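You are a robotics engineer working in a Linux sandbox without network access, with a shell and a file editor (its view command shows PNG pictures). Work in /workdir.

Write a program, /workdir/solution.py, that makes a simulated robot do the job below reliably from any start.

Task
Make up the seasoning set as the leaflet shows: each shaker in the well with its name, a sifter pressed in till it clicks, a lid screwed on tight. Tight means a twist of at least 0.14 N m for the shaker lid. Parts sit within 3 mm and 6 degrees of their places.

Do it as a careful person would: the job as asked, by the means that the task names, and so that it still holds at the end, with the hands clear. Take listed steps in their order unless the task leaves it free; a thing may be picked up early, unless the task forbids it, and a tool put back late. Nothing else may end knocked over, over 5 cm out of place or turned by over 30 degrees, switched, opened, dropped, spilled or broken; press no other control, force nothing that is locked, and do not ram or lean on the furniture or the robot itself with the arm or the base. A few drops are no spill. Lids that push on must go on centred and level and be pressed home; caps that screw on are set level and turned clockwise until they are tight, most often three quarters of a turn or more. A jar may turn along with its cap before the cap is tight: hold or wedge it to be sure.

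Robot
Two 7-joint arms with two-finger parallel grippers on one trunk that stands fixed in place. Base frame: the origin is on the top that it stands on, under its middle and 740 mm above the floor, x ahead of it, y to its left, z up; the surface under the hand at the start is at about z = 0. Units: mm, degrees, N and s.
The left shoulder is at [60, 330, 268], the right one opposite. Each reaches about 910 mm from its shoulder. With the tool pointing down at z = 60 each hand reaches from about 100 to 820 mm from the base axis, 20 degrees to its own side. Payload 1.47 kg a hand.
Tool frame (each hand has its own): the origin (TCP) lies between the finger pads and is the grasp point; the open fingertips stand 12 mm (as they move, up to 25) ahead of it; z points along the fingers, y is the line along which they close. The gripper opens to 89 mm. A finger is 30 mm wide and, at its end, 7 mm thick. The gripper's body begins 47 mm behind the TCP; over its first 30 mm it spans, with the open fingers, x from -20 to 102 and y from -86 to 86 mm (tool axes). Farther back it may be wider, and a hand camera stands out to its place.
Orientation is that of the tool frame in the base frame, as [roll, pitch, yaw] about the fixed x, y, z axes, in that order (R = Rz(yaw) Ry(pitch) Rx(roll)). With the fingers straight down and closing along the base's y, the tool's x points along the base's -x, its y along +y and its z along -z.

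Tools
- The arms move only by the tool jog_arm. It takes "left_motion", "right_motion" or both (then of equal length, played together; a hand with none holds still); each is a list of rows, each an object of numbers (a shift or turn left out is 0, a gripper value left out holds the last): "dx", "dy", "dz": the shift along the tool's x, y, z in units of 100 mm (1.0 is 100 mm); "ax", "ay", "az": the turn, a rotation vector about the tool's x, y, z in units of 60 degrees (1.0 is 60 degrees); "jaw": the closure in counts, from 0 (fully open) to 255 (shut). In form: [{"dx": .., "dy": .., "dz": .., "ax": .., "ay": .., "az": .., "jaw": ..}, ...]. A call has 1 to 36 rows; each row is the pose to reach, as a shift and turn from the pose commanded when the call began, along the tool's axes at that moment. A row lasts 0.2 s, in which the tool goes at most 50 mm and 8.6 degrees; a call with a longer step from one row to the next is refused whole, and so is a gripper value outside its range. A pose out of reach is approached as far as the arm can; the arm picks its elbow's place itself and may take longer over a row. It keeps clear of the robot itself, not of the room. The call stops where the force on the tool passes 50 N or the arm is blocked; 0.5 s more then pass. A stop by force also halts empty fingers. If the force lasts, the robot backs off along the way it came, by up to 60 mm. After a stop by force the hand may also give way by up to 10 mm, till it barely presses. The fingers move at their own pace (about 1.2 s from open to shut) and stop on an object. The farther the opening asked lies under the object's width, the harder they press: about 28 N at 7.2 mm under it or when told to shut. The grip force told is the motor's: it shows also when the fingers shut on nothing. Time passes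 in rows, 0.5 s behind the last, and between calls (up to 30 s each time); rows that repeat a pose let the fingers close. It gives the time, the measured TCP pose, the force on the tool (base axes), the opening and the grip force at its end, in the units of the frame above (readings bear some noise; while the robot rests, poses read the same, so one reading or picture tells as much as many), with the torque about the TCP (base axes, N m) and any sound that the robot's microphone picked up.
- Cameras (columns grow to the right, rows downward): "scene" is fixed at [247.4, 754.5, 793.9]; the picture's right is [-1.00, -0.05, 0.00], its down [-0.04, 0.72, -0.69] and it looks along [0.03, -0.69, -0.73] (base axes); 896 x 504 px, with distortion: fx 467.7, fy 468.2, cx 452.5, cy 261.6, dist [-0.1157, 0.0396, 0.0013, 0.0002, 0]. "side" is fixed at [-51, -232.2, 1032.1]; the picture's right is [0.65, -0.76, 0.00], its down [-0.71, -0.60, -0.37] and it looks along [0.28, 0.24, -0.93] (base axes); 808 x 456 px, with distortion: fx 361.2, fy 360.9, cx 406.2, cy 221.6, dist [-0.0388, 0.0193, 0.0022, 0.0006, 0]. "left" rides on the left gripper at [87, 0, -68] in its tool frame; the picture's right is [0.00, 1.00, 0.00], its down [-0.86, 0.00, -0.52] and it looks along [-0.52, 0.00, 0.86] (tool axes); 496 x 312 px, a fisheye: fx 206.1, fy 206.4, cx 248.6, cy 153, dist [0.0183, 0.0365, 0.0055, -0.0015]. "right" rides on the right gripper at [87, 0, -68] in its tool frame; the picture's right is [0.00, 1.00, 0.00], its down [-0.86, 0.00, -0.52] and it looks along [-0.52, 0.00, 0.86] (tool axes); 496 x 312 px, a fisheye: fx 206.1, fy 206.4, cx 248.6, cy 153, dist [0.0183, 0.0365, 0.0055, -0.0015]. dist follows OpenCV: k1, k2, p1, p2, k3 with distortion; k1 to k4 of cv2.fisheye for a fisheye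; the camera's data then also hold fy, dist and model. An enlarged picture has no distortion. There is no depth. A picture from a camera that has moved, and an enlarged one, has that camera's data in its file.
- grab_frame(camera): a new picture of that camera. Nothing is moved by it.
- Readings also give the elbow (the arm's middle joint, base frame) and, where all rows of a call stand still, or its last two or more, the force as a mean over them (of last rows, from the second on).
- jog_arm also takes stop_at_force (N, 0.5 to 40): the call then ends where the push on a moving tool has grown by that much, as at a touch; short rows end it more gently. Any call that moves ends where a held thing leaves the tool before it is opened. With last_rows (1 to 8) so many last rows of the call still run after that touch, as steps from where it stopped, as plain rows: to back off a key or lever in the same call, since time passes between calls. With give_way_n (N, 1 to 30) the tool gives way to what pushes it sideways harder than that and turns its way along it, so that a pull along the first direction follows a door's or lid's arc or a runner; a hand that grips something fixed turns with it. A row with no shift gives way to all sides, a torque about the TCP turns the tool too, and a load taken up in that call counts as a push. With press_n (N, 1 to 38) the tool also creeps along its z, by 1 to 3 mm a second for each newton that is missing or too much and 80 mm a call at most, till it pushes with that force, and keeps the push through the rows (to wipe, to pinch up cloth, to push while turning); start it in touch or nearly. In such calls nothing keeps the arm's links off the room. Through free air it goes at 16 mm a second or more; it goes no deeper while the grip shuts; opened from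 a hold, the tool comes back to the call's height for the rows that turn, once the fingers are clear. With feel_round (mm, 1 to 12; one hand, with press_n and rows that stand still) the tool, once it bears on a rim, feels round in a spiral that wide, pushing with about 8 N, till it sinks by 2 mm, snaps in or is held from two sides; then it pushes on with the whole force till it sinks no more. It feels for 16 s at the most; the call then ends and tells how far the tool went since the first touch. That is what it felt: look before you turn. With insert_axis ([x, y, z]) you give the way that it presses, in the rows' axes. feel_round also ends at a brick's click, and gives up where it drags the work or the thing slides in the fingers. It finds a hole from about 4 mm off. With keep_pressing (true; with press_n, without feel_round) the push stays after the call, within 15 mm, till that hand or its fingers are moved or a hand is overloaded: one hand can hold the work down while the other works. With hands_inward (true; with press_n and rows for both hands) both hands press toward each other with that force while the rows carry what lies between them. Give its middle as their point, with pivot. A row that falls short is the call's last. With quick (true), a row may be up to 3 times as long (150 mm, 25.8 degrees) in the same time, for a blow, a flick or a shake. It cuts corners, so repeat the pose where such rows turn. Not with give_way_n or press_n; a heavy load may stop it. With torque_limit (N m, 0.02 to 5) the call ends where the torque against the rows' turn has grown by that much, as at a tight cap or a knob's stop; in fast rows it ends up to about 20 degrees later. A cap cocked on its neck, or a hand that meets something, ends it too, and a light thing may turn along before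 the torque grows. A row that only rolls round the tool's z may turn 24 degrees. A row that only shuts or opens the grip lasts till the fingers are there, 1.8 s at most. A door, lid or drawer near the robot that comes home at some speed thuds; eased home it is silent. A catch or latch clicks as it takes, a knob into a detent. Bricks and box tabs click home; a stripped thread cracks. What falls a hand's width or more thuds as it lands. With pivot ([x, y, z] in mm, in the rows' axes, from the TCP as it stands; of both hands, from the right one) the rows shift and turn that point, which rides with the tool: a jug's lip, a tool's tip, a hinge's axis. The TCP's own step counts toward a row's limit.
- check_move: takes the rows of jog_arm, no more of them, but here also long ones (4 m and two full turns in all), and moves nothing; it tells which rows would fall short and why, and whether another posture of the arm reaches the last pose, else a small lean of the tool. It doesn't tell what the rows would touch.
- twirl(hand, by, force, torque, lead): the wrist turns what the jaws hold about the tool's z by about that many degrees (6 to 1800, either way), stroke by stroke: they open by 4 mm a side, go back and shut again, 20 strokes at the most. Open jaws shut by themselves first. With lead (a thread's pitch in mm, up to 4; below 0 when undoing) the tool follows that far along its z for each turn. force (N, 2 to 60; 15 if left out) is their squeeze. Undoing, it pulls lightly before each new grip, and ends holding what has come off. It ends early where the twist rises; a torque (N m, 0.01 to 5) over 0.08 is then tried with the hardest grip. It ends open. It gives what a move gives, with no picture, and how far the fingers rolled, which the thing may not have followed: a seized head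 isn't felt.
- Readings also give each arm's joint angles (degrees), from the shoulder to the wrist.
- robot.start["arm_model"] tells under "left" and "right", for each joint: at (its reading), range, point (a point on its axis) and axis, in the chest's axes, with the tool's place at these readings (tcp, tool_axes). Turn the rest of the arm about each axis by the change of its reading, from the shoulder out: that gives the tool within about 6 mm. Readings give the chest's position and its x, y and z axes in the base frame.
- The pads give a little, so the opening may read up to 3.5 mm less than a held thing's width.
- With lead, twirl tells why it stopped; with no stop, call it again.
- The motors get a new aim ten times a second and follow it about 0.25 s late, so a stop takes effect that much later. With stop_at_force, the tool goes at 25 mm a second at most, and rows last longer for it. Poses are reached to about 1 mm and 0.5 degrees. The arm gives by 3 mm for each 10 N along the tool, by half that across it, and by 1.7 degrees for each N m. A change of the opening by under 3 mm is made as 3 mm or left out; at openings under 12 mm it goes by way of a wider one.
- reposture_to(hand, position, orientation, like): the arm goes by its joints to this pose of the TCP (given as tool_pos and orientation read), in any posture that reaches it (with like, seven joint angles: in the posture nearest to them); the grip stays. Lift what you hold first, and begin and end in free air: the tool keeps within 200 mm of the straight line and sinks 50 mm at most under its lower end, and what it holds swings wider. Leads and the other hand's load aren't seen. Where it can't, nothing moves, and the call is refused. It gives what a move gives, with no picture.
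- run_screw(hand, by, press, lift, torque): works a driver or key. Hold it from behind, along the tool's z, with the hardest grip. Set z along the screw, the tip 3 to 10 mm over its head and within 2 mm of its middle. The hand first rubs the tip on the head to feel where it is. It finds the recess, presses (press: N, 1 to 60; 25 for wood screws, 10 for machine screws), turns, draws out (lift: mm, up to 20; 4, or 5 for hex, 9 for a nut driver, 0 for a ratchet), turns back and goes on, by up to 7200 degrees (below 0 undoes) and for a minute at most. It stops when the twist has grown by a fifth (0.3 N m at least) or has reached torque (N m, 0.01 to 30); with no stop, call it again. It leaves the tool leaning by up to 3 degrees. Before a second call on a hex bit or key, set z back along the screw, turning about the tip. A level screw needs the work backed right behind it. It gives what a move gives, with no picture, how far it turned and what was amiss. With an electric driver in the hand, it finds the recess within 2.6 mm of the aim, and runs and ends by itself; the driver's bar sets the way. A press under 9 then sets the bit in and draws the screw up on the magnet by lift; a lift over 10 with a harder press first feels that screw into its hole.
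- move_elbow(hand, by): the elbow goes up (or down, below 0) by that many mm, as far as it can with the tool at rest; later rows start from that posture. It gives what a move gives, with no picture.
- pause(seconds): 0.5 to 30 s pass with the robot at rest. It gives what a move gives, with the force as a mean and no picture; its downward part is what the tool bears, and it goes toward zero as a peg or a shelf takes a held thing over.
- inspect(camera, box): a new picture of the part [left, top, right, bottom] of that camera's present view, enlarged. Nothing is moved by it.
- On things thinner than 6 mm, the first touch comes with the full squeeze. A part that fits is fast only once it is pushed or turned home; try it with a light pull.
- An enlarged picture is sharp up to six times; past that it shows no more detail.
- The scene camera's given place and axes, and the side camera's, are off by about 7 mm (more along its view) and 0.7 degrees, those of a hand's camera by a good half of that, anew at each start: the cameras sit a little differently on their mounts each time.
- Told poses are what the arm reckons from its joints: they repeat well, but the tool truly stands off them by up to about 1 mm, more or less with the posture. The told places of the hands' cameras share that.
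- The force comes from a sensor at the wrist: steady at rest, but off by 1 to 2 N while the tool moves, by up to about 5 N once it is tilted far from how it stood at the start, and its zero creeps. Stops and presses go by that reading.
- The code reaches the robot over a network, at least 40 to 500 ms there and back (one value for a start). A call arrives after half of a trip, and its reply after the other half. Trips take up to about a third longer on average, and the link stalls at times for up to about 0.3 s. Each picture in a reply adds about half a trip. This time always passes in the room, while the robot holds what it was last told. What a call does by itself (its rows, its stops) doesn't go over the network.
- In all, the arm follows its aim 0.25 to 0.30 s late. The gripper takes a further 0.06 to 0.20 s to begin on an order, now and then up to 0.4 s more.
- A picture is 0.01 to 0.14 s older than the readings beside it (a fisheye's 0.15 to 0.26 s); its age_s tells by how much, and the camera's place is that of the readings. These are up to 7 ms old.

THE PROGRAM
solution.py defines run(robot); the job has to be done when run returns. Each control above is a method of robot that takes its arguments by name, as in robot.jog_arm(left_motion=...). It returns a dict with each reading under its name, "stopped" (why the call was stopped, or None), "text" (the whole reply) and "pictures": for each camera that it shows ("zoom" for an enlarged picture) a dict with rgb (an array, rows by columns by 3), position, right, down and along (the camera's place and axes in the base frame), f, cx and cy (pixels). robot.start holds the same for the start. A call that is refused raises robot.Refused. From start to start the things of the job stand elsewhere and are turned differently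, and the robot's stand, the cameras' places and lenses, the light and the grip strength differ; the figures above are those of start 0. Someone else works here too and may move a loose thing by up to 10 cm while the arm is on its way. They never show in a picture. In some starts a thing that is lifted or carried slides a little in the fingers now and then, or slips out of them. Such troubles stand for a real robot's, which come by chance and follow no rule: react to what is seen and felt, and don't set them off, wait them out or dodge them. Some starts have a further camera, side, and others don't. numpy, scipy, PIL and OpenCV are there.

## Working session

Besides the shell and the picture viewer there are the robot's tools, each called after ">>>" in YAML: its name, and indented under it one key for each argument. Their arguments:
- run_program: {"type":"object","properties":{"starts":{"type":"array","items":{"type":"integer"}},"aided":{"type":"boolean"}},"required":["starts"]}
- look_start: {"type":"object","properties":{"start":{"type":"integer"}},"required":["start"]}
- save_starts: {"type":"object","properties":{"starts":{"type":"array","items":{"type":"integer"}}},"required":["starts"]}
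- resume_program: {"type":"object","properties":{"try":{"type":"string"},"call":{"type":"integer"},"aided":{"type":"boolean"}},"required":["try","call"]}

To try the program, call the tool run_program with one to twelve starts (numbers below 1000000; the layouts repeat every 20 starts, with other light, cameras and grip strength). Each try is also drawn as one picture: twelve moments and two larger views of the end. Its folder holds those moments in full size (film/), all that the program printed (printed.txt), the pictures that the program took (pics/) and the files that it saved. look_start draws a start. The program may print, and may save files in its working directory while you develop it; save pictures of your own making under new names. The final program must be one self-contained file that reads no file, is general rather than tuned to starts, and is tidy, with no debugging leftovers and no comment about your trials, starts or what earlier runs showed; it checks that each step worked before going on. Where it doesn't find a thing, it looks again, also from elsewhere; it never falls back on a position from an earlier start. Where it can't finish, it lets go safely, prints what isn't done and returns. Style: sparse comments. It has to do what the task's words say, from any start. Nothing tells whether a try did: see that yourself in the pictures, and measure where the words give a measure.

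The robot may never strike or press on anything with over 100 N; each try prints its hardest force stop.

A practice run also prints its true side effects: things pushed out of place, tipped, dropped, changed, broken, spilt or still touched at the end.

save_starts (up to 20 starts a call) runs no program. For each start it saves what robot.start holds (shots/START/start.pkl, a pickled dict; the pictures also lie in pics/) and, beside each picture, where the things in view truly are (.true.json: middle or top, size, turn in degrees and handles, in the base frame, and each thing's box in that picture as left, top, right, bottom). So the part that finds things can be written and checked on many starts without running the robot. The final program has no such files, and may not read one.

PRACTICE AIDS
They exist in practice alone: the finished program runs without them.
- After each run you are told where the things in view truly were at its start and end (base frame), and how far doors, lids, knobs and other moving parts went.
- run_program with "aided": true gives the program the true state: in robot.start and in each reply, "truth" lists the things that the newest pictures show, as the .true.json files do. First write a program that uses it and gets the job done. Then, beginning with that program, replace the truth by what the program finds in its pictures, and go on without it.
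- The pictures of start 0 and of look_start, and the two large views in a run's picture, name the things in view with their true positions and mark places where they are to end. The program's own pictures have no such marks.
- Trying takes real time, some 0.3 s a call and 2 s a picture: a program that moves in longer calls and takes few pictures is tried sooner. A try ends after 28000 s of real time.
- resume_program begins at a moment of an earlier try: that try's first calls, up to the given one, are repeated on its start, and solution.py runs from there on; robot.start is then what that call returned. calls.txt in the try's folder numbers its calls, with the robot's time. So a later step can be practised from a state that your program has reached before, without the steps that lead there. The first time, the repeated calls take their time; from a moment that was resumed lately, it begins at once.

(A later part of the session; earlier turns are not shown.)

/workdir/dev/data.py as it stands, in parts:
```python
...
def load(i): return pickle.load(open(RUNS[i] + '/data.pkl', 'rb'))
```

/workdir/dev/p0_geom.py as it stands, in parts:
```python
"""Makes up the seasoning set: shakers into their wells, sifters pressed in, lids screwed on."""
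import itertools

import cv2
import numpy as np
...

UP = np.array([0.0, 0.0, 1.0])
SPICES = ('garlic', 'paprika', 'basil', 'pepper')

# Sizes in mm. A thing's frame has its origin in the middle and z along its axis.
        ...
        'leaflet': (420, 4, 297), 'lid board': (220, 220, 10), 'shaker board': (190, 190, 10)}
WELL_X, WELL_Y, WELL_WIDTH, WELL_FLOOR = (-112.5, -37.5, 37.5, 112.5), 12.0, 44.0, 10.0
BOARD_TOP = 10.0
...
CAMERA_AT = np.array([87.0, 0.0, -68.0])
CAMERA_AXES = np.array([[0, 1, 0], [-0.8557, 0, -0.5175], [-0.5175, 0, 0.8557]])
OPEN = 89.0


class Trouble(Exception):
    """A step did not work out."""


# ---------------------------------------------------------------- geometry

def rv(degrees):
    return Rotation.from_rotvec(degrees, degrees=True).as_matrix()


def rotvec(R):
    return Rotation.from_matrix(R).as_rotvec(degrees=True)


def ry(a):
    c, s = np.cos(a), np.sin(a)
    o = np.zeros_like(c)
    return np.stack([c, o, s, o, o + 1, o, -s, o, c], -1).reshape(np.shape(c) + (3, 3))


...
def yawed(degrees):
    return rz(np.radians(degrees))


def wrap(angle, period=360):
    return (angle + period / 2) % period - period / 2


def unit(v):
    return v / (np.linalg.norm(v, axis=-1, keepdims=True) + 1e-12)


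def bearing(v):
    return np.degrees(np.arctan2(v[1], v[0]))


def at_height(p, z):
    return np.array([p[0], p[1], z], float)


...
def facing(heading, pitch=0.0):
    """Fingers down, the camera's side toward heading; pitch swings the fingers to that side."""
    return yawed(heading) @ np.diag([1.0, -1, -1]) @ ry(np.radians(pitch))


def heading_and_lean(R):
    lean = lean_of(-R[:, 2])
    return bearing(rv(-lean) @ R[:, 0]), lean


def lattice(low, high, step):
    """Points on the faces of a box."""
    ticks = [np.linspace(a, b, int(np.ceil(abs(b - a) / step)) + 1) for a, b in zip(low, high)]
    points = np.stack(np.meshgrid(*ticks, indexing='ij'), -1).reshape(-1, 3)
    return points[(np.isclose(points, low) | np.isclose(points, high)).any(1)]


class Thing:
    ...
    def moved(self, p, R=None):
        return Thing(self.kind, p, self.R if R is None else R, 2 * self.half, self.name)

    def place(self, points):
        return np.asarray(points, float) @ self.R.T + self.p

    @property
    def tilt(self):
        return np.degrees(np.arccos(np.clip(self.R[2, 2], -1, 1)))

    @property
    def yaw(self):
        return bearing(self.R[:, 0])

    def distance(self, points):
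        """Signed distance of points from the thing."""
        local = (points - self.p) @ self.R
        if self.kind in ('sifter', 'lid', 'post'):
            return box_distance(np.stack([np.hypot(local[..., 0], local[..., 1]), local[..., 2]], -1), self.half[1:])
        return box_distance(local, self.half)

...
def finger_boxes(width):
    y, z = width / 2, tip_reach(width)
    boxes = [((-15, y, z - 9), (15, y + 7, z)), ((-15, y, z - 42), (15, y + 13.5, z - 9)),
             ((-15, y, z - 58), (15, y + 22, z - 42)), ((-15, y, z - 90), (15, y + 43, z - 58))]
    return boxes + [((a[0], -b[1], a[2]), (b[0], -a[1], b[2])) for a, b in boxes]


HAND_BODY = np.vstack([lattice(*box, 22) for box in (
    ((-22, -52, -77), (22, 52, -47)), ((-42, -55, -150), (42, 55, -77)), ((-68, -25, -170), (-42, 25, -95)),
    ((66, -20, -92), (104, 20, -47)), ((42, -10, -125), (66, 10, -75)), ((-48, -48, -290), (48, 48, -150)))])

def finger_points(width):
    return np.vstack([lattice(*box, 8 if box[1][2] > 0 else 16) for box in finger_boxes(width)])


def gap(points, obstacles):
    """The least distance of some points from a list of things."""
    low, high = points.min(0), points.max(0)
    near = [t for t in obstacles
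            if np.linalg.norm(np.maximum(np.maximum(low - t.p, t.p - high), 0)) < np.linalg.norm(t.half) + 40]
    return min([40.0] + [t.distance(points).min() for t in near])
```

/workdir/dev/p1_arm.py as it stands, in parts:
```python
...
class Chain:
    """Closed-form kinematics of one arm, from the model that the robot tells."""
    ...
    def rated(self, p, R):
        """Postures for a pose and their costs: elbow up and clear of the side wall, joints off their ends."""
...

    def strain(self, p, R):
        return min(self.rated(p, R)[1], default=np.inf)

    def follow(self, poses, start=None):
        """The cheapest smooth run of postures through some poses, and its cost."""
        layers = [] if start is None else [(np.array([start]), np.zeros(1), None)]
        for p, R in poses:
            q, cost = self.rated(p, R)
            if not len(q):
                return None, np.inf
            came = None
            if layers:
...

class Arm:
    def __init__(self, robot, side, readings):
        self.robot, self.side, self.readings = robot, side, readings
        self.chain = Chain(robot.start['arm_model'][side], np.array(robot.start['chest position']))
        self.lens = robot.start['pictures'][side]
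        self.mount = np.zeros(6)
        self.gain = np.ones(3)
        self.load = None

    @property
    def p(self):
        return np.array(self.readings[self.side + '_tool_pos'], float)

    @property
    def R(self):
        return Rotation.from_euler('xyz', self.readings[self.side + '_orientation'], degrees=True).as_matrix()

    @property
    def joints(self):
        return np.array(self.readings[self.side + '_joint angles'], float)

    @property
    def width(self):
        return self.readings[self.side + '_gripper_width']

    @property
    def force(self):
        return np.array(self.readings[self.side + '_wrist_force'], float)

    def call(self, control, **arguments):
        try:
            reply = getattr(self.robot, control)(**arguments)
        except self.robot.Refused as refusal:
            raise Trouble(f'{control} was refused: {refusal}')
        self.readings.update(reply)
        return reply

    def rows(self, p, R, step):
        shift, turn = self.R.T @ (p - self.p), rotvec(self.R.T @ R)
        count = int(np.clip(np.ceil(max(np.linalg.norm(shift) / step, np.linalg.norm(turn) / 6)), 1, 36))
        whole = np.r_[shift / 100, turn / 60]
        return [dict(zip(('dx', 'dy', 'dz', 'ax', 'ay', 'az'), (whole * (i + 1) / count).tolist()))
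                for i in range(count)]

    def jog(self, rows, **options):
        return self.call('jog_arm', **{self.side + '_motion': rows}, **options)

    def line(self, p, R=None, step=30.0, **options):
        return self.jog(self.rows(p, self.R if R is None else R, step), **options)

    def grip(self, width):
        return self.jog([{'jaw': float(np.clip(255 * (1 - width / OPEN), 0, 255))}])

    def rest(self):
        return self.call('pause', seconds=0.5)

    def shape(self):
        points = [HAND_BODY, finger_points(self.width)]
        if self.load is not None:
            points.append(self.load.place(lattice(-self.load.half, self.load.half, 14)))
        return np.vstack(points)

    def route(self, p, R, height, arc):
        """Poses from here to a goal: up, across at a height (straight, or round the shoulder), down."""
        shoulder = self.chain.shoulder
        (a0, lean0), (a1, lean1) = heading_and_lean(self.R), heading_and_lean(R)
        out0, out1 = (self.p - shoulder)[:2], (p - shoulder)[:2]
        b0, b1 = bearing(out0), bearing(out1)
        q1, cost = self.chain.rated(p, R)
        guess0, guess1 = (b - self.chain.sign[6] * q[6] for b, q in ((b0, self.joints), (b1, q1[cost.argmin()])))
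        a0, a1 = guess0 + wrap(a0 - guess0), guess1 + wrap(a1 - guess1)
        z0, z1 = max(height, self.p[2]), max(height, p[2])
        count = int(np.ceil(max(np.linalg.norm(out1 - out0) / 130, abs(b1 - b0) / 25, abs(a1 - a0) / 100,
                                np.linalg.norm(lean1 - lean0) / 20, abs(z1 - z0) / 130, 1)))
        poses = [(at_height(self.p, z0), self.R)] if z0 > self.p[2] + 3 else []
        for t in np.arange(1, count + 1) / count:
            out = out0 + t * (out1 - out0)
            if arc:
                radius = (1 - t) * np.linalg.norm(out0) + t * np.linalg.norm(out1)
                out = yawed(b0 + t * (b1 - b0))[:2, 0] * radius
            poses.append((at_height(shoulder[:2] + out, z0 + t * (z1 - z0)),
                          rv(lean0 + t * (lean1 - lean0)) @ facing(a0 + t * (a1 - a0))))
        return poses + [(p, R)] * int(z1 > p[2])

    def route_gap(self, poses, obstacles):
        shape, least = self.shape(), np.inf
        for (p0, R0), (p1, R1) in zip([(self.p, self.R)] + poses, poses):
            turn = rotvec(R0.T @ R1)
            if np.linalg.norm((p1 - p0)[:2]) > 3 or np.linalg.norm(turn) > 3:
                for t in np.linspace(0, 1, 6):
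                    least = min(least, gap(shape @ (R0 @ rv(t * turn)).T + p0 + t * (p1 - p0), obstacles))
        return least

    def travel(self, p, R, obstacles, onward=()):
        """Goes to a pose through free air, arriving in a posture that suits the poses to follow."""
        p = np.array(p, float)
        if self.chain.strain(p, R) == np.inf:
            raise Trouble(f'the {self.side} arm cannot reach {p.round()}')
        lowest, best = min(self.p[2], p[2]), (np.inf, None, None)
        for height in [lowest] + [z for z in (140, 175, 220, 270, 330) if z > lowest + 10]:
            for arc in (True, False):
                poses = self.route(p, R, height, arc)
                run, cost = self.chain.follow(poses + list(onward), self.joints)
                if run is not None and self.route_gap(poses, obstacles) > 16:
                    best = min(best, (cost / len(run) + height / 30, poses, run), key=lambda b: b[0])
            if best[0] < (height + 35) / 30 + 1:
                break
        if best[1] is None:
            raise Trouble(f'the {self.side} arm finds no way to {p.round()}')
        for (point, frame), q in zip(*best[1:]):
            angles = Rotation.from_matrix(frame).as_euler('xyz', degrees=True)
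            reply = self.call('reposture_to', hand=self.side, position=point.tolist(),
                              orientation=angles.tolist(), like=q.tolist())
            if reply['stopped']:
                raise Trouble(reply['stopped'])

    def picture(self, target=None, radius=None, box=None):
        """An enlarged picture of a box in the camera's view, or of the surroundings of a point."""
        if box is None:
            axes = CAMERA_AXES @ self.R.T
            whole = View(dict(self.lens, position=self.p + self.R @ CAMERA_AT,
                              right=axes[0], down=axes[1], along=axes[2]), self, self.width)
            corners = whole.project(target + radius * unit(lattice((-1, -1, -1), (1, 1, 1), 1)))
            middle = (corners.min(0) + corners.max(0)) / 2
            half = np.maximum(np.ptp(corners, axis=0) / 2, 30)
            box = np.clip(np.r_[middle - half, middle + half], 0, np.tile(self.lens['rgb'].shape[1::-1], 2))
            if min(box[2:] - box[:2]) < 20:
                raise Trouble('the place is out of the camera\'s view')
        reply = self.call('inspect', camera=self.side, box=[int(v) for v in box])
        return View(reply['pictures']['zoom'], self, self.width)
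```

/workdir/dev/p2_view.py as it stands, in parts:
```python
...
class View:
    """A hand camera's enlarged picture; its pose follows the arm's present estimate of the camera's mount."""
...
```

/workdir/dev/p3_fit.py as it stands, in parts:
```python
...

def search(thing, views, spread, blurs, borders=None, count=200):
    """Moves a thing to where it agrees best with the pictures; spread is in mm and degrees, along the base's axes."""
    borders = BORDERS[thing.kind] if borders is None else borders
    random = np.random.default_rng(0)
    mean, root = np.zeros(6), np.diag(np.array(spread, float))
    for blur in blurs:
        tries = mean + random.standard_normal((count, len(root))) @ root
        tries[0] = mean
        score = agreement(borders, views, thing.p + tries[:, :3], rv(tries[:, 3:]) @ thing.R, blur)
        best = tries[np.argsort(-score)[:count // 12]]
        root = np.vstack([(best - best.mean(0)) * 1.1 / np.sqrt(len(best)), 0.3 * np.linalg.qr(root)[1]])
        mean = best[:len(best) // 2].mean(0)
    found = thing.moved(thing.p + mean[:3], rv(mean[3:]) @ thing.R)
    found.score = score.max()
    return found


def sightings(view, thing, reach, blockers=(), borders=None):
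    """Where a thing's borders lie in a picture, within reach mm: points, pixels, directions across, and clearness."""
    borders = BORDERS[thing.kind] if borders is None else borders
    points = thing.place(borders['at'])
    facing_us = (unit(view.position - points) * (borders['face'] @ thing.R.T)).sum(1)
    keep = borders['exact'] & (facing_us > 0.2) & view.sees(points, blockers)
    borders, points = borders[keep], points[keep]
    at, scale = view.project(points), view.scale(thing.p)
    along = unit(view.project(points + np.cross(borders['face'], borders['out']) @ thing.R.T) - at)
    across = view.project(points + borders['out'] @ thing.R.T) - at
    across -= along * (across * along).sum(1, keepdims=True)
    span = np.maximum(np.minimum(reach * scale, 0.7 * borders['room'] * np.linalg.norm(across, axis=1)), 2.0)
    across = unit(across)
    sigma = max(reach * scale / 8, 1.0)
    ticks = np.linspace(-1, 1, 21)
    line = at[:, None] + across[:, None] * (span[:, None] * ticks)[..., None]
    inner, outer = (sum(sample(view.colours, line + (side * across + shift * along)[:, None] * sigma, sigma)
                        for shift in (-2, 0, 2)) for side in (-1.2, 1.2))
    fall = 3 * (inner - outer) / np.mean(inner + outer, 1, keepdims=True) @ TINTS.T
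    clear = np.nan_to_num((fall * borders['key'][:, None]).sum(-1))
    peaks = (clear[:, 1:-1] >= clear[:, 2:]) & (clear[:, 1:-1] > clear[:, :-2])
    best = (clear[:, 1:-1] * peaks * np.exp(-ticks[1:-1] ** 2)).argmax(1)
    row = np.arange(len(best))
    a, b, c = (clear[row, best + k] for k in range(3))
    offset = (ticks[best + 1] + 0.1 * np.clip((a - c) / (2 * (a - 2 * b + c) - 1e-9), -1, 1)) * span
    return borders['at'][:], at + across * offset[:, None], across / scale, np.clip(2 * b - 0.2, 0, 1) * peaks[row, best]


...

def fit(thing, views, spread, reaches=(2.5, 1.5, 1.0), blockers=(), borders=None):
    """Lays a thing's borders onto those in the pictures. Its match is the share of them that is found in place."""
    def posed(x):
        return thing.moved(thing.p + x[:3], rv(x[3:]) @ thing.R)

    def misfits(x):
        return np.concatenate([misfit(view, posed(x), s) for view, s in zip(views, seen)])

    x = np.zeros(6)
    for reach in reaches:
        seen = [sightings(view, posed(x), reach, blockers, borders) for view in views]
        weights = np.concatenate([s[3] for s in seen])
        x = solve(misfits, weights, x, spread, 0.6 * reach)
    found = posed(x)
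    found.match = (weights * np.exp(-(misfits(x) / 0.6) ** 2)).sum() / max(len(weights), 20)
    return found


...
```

View /workdir/pics/m.png

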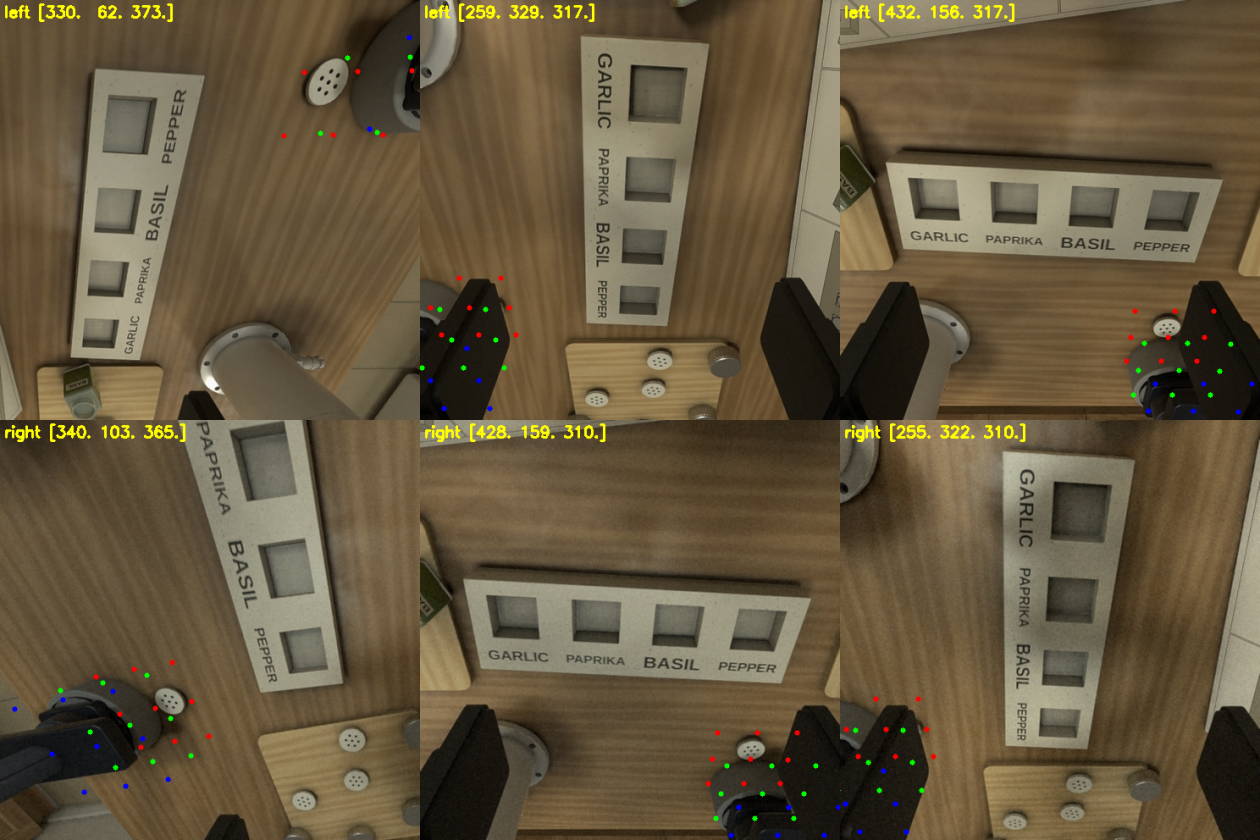

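```bash
cd /workdir/dev
python3 - <<'E'
s=open('p0_geom.py').read()
s=s.replace('''class Trouble(Exception):
    """A step did not work out."""
''','''class Trouble(Exception):
    """A step did not work out."""


class Slipped(Trouble):
    """A held thing has left the fingers."""
''')
s=s.replace('''    return yawed(heading) @ np.diag([1.0, -1, -1]) @ ry(np.radians(pitch))''','''    return yawed(heading) @ FLIP @ ry(np.radians(pitch))''')
s=s.replace('''UP = np.array([0.0, 0.0, 1.0])
''','''UP = np.array([0.0, 0.0, 1.0])
FLIP = np.diag([1.0, -1.0, -1.0])
''')
s=s.replace('''    def place(self, points):
        return np.asarray(points, float) @ self.R.T + self.p
''','''    def place(self, points):
        return np.asarray(points, float) @ self.R.T + self.p

    def outline(self, margin=0.0, step=14):
        """Points on the thing's surface, or a margin outside it."""
        points = lattice(-self.half - margin, self.half + margin, step)
        if self.kind in ROUND:
            points[:, :2] = unit(points[:, :2]) * np.abs(points[:, :2]).max(1, keepdims=True)
        return self.place(points)
''')
s=s.replace("if self.kind in ('sifter', 'lid', 'post'):","if self.kind in ROUND:")
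s=s.replace("WELL_X, WELL_Y,","ROUND = ('sifter', 'lid', 'post')\nWELL_X, WELL_Y,",1)
s=s.replace('''def gap(points, obstacles):''','''def hand_points(width):
    return np.vstack([HAND_BODY, finger_points(width)])


def gap(points, obstacles):''')
s=s.replace('''def finger_points(width):
    return np.vstack([lattice(*box, 8 if box[1][2] > 0 else 16) for box in finger_boxes(width)])


def hand_points(width):
    return np.vstack([HAND_BODY, finger_points(width)])
''','''def hand_points(width):
    return np.vstack([HAND_BODY] + [lattice(*box, 8 if box[1][2] > 0 else 16) for box in finger_boxes(width)])
''')
s=s.replace('''    near = [t for t in obstacles
            if np.linalg.norm(np.maximum(np.maximum(low - t.p, t.p - high), 0)) < np.linalg.norm(t.half) + 40]
''','''    near = [t for t in obstacles if (np.maximum(low - t.p, t.p - high) < np.abs(t.R) @ t.half + 40).all()]
''')
open('p0_geom.py','w').write(s)

s=open('p1_arm.py').read()
a=s.index("class Arm:")
s=s[:a]+'''class Arm:
    def __init__(self, robot, side, readings):
        self.robot, self.side, self.readings = robot, side, readings
        self.chain = Chain(robot.start['arm_model'][side], np.array(robot.start['chest position']))
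        self.lens = robot.start['pictures'][side]
        self.mount = np.zeros(6)
        self.load = None  # the held thing, in the tool's frame
        self.heard = ''

    @property
    def p(self):
        return np.array(self.readings[self.side + '_tool_pos'], float)

    @property
    def R(self):
        return Rotation.from_euler('xyz', self.readings[self.side + '_orientation'], degrees=True).as_matrix()

    @property
    def joints(self):
        return np.array(self.readings[self.side + '_joint angles'], float)

    @property
    def width(self):
        return self.readings[self.side + '_gripper_width']

    @property
    def held(self):
        return self.load.moved(self.p + self.R @ self.load.p, self.R @ self.load.R)

    def call(self, control, **arguments):
        try:
            reply = getattr(self.robot, control)(**arguments)
        except self.robot.Refused as refusal:
            raise Trouble(f'{control} was refused: {refusal}')
        self.readings.update(reply)
        self.heard += ' '.join(re.findall('heard:.*', reply['text']))
        if self.load is not None and self.width < 2 * self.load.half[1] - 10:
            lost, self.load = self.held, None
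            raise Slipped(f'the {lost.name} has slipped out of the {self.side} hand', lost)
        return reply

    def jog(self, rows, **options):
        return self.call('jog_arm', **{self.side + '_motion': rows}, **options)

    def line(self, p, R, step, **options):
        shift, turn = self.R.T @ (p - self.p), rotvec(self.R.T @ R)
        count = int(np.clip(np.ceil(max(np.linalg.norm(shift) / step, np.linalg.norm(turn) / 6)), 1, 36))
        whole = np.r_[shift / 100, turn / 60]
        return self.jog([dict(zip(('dx', 'dy', 'dz', 'ax', 'ay', 'az'), (whole * (i + 1) / count).tolist()))
                         for i in range(count)], **options)

    def glide(self, p, R=None):
        """A straight move through free air."""
        reply = self.line(p, self.R if R is None else R, 14)
        if reply['stopped'] or np.linalg.norm(self.p - p) > 6:
            raise Trouble(reply['stopped'] or f'the {self.side} arm fell short')

    def feel(self, p, force, step=2.0):
        """A slow straight move that ends at a touch; tells whether it did."""
        return bool(self.line(p, self.R, step, stop_at_force=force)['stopped'])

    def settle(self, p, R):
        """Works off the last millimetre."""
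        for _ in range(8):
            miss, turn = p - self.p, rotvec(R @ self.R.T)
            if np.linalg.norm(miss * (1, 1, 0.3)) < 0.3 and np.linalg.norm(turn) < 0.45:
                break
            self.line(self.p + 0.6 * miss, rv(0.6 * turn) @ self.R, 5)

    def grip(self, width):
        self.jog([{'jaw': float(np.clip(255 * (1 - width / OPEN), 0, 255))}])

    def release(self):
        self.load = None
        self.grip(self.width + 11)

    def rest(self):
        self.call('pause', seconds=0.5)

    def shape(self):
        return np.vstack([hand_points(self.width)] + ([] if self.load is None else [self.load.outline()]))

    def route(self, p, R, height, arc):
        """Poses from here to a goal: up, across at a height (straight, or round the shoulder), down."""
        shoulder = self.chain.shoulder
        (a0, lean0), (a1, lean1) = heading_and_lean(self.R), heading_and_lean(R)
        out0, out1 = (self.p - shoulder)[:2], (p - shoulder)[:2]
        b0, b1 = bearing(out0), bearing(out1)
        guess0, guess1 = b0 - self.chain.roll(self.joints), b1 - self.chain.roll(self.chain.easiest(p, R))
        a0, a1 = guess0 + wrap(a0 - guess0), guess1 + wrap(a1 - guess1)
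        z0, z1 = max(height, self.p[2]), max(height, p[2])
        count = int(np.ceil(max(np.linalg.norm(out1 - out0) / 130, abs(b1 - b0) / 25, abs(a1 - a0) / 100,
                                np.linalg.norm(lean1 - lean0) / 20, abs(z1 - z0) / 130, 1)))
        poses = [(at_height(self.p, z0), self.R)] if z0 > self.p[2] + 3 else []
        for t in np.arange(1, count + 1) / count:
            out = out0 + t * (out1 - out0)
            if arc:
                radius = (1 - t) * np.linalg.norm(out0) + t * np.linalg.norm(out1)
                out = yawed(b0 + t * (b1 - b0))[:2, 0] * radius
            poses.append((at_height(shoulder[:2] + out, z0 + t * (z1 - z0)),
                          rv(lean0 + t * (lean1 - lean0)) @ facing(a0 + t * (a1 - a0))))
        return poses + [(p, R)] * int(z1 > p[2] + 1)

    def clears(self, poses, obstacles):
        """Whether a route keeps its distance; near its ends it only has to come no closer than they are."""
        shape, poses = self.shape(), [(self.p, self.R)] + poses
        ends = [(p, min(gap(shape @ R.T + p, obstacles) - 1, CLEARANCE)) for p, R in (poses[0], poses[-1])]
        for (p0, R0), (p1, R1) in zip(poses, poses[1:]):
            turn = rotvec(R0.T @ R1)
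            for t in np.arange(1, 7) / 6:
                p = p0 + t * (p1 - p0)
                needed = min(least + np.linalg.norm((p - end)[:2]) / 5 for end, least in ends)
                if gap(shape @ (R0 @ rv(t * turn)).T + p, obstacles) < min(needed, CLEARANCE):
                    return False
        return True

    def travel(self, p, R, obstacles, onward=()):
        """Goes to a pose through free air, arriving in a posture that suits the poses to follow."""
        p = np.array(p, float)
        if self.chain.strain(p, R) == np.inf:
            raise Trouble(f'the {self.side} arm cannot reach {p.round()}')
        lowest, ways = min(self.p[2], p[2]), []
        for height in [lowest] + [z for z in (110, 140, 175, 220, 270, 330) if z > lowest + 10]:
            for arc in (True, False):
                poses = self.route(p, R, height, arc)
                if self.clears(poses, obstacles):
                    run, cost = self.chain.follow(poses + list(onward), self.joints)
                    ways += [] if run is None else [(cost / len(run) + height / 30, poses, run)]
            if any(way[0] < height / 30 + 2.5 for way in ways):
                break
        if not ways:
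            raise Trouble(f'the {self.side} arm finds no way to {p.round()}')
        for (point, frame), q in zip(*min(ways, key=lambda way: way[0])[1:]):
            angles = Rotation.from_matrix(frame).as_euler('xyz', degrees=True)
            reply = self.call('reposture_to', hand=self.side, position=point.tolist(),
                              orientation=angles.tolist(), like=q.tolist())
            if reply['stopped']:
                self.rest()
                raise Trouble(reply['stopped'])
        self.rest()

    def picture(self, points):
        """An enlarged picture that takes in some points."""
        rays = (points - self.p - self.R @ CAMERA_AT) @ self.R @ CAMERA_AXES.T
        angle = np.arctan2(np.hypot(rays[:, 0], rays[:, 1]), rays[:, 2])[:, None]
        bent = angle * np.polyval([*self.lens['dist'][::-1], 1], angle ** 2)
        pixels = (self.lens['cx'], self.lens['cy']) + self.lens['f'] * bent * unit(rays[:, :2])
        box = np.clip(np.r_[pixels.min(0), pixels.max(0)], 0, np.tile(self.lens['rgb'].shape[1::-1], 2))
        if min(box[2:] - box[:2]) < 15:
            raise Trouble(f'the place is out of the {self.side} camera\\'s view')
        return self.zoom(box)

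    def zoom(self, box):
        reply = self.call('inspect', camera=self.side, box=[int(v) for v in box])
        return View(reply['pictures']['zoom'], self, self.width)


'''
s=s.replace('''    def strain(self, p, R):
        return min(self.rated(p, R)[1], default=np.inf)
''','''    def strain(self, p, R):
        return min(self.rated(p, R)[1], default=np.inf)

    def easiest(self, p, R):
        q, cost = self.rated(p, R)
        return q[cost.argmin()]

    def roll(self, q):
        """How far the hand is rolled clockwise from having its camera outward."""
        return self.sign[6] * q[6]
''')
open('p1_arm.py','w').write(s)
s=open('p0_geom.py').read()
s=s.replace("import itertools\n","import itertools\nimport re\n").replace("OPEN = 89.0\n","OPEN = 89.0\nCLEARANCE = 16.0\n")
open('p0_geom.py','w').write(s)

s=open('p3_fit.py').read()
s=s.replace('''def search(thing, views, spread, blurs, borders=None, count=200):
    """Moves a thing to where it agrees best with the pictures; spread is in mm and degrees, along the base's axes."""''','''def search(thing, views, spread, blurs, borders=None, count=200, axes=np.eye(3)):
    """Moves a thing to where it agrees best with the pictures; spread is in mm and degrees, along the axes."""''')
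s=s.replace("mean, root = np.zeros(6), np.diag(np.array(spread, float))","mean, root = np.zeros(6), np.diag(np.array(spread, float)) @ np.kron(np.eye(2), axes.T)")
s=s.replace("def fit(thing, views, spread, reaches=(2.5, 1.5, 1.0), blockers=(), borders=None):","def fit(thing, views, spread, reaches=(2.5, 1.5, 1.0), blockers=(), borders=None, axes=np.eye(3)):")
s=s.replace("return thing.moved(thing.p + x[:3], rv(x[3:]) @ thing.R)","return thing.moved(thing.p + axes @ x[:3], rv(axes @ x[3:]) @ thing.R)")
s=s.replace("    found = posed(x)\n","    found = posed(x)\n    found.score = thing.score\n")
s=s.replace("return borders['at'][:], at","return borders['at'], at")
open('p3_fit.py','w').write(s+"\n\n" if not s.endswith("\n\n\n") else s)
E
grep -n "heard" ../runs/006_start18/printed.txt | head -3; grep -n "heard" base.py exp.py
```

```text
26:press 18 t 146.9 p [319.9, 52.8, 110.1] [179.5, 0.0, 60.1] F [-3.7, -6.5, 18.3] T [-0.15, 0.12, 0.01] w 0.0 18.6  ['heard: snap']
37:press 18 t 197.2 p [314.2, 128.5, 110.9] [-179.8, 0.1, 60.3] F [-3.2, -6.9, 17.7] T [-0.12, 0.01, 0.0] w 12.0 0.1  ['heard: snap']
48:press 18 t 246.5 p [315.7, 203.3, 109.9] [-179.9, 0.1, 60.1] F [-2.3, -7.3, 17.4] T [-0.11, 0.06, 0.0] w 0.0 18.9  ['heard: snap']
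```

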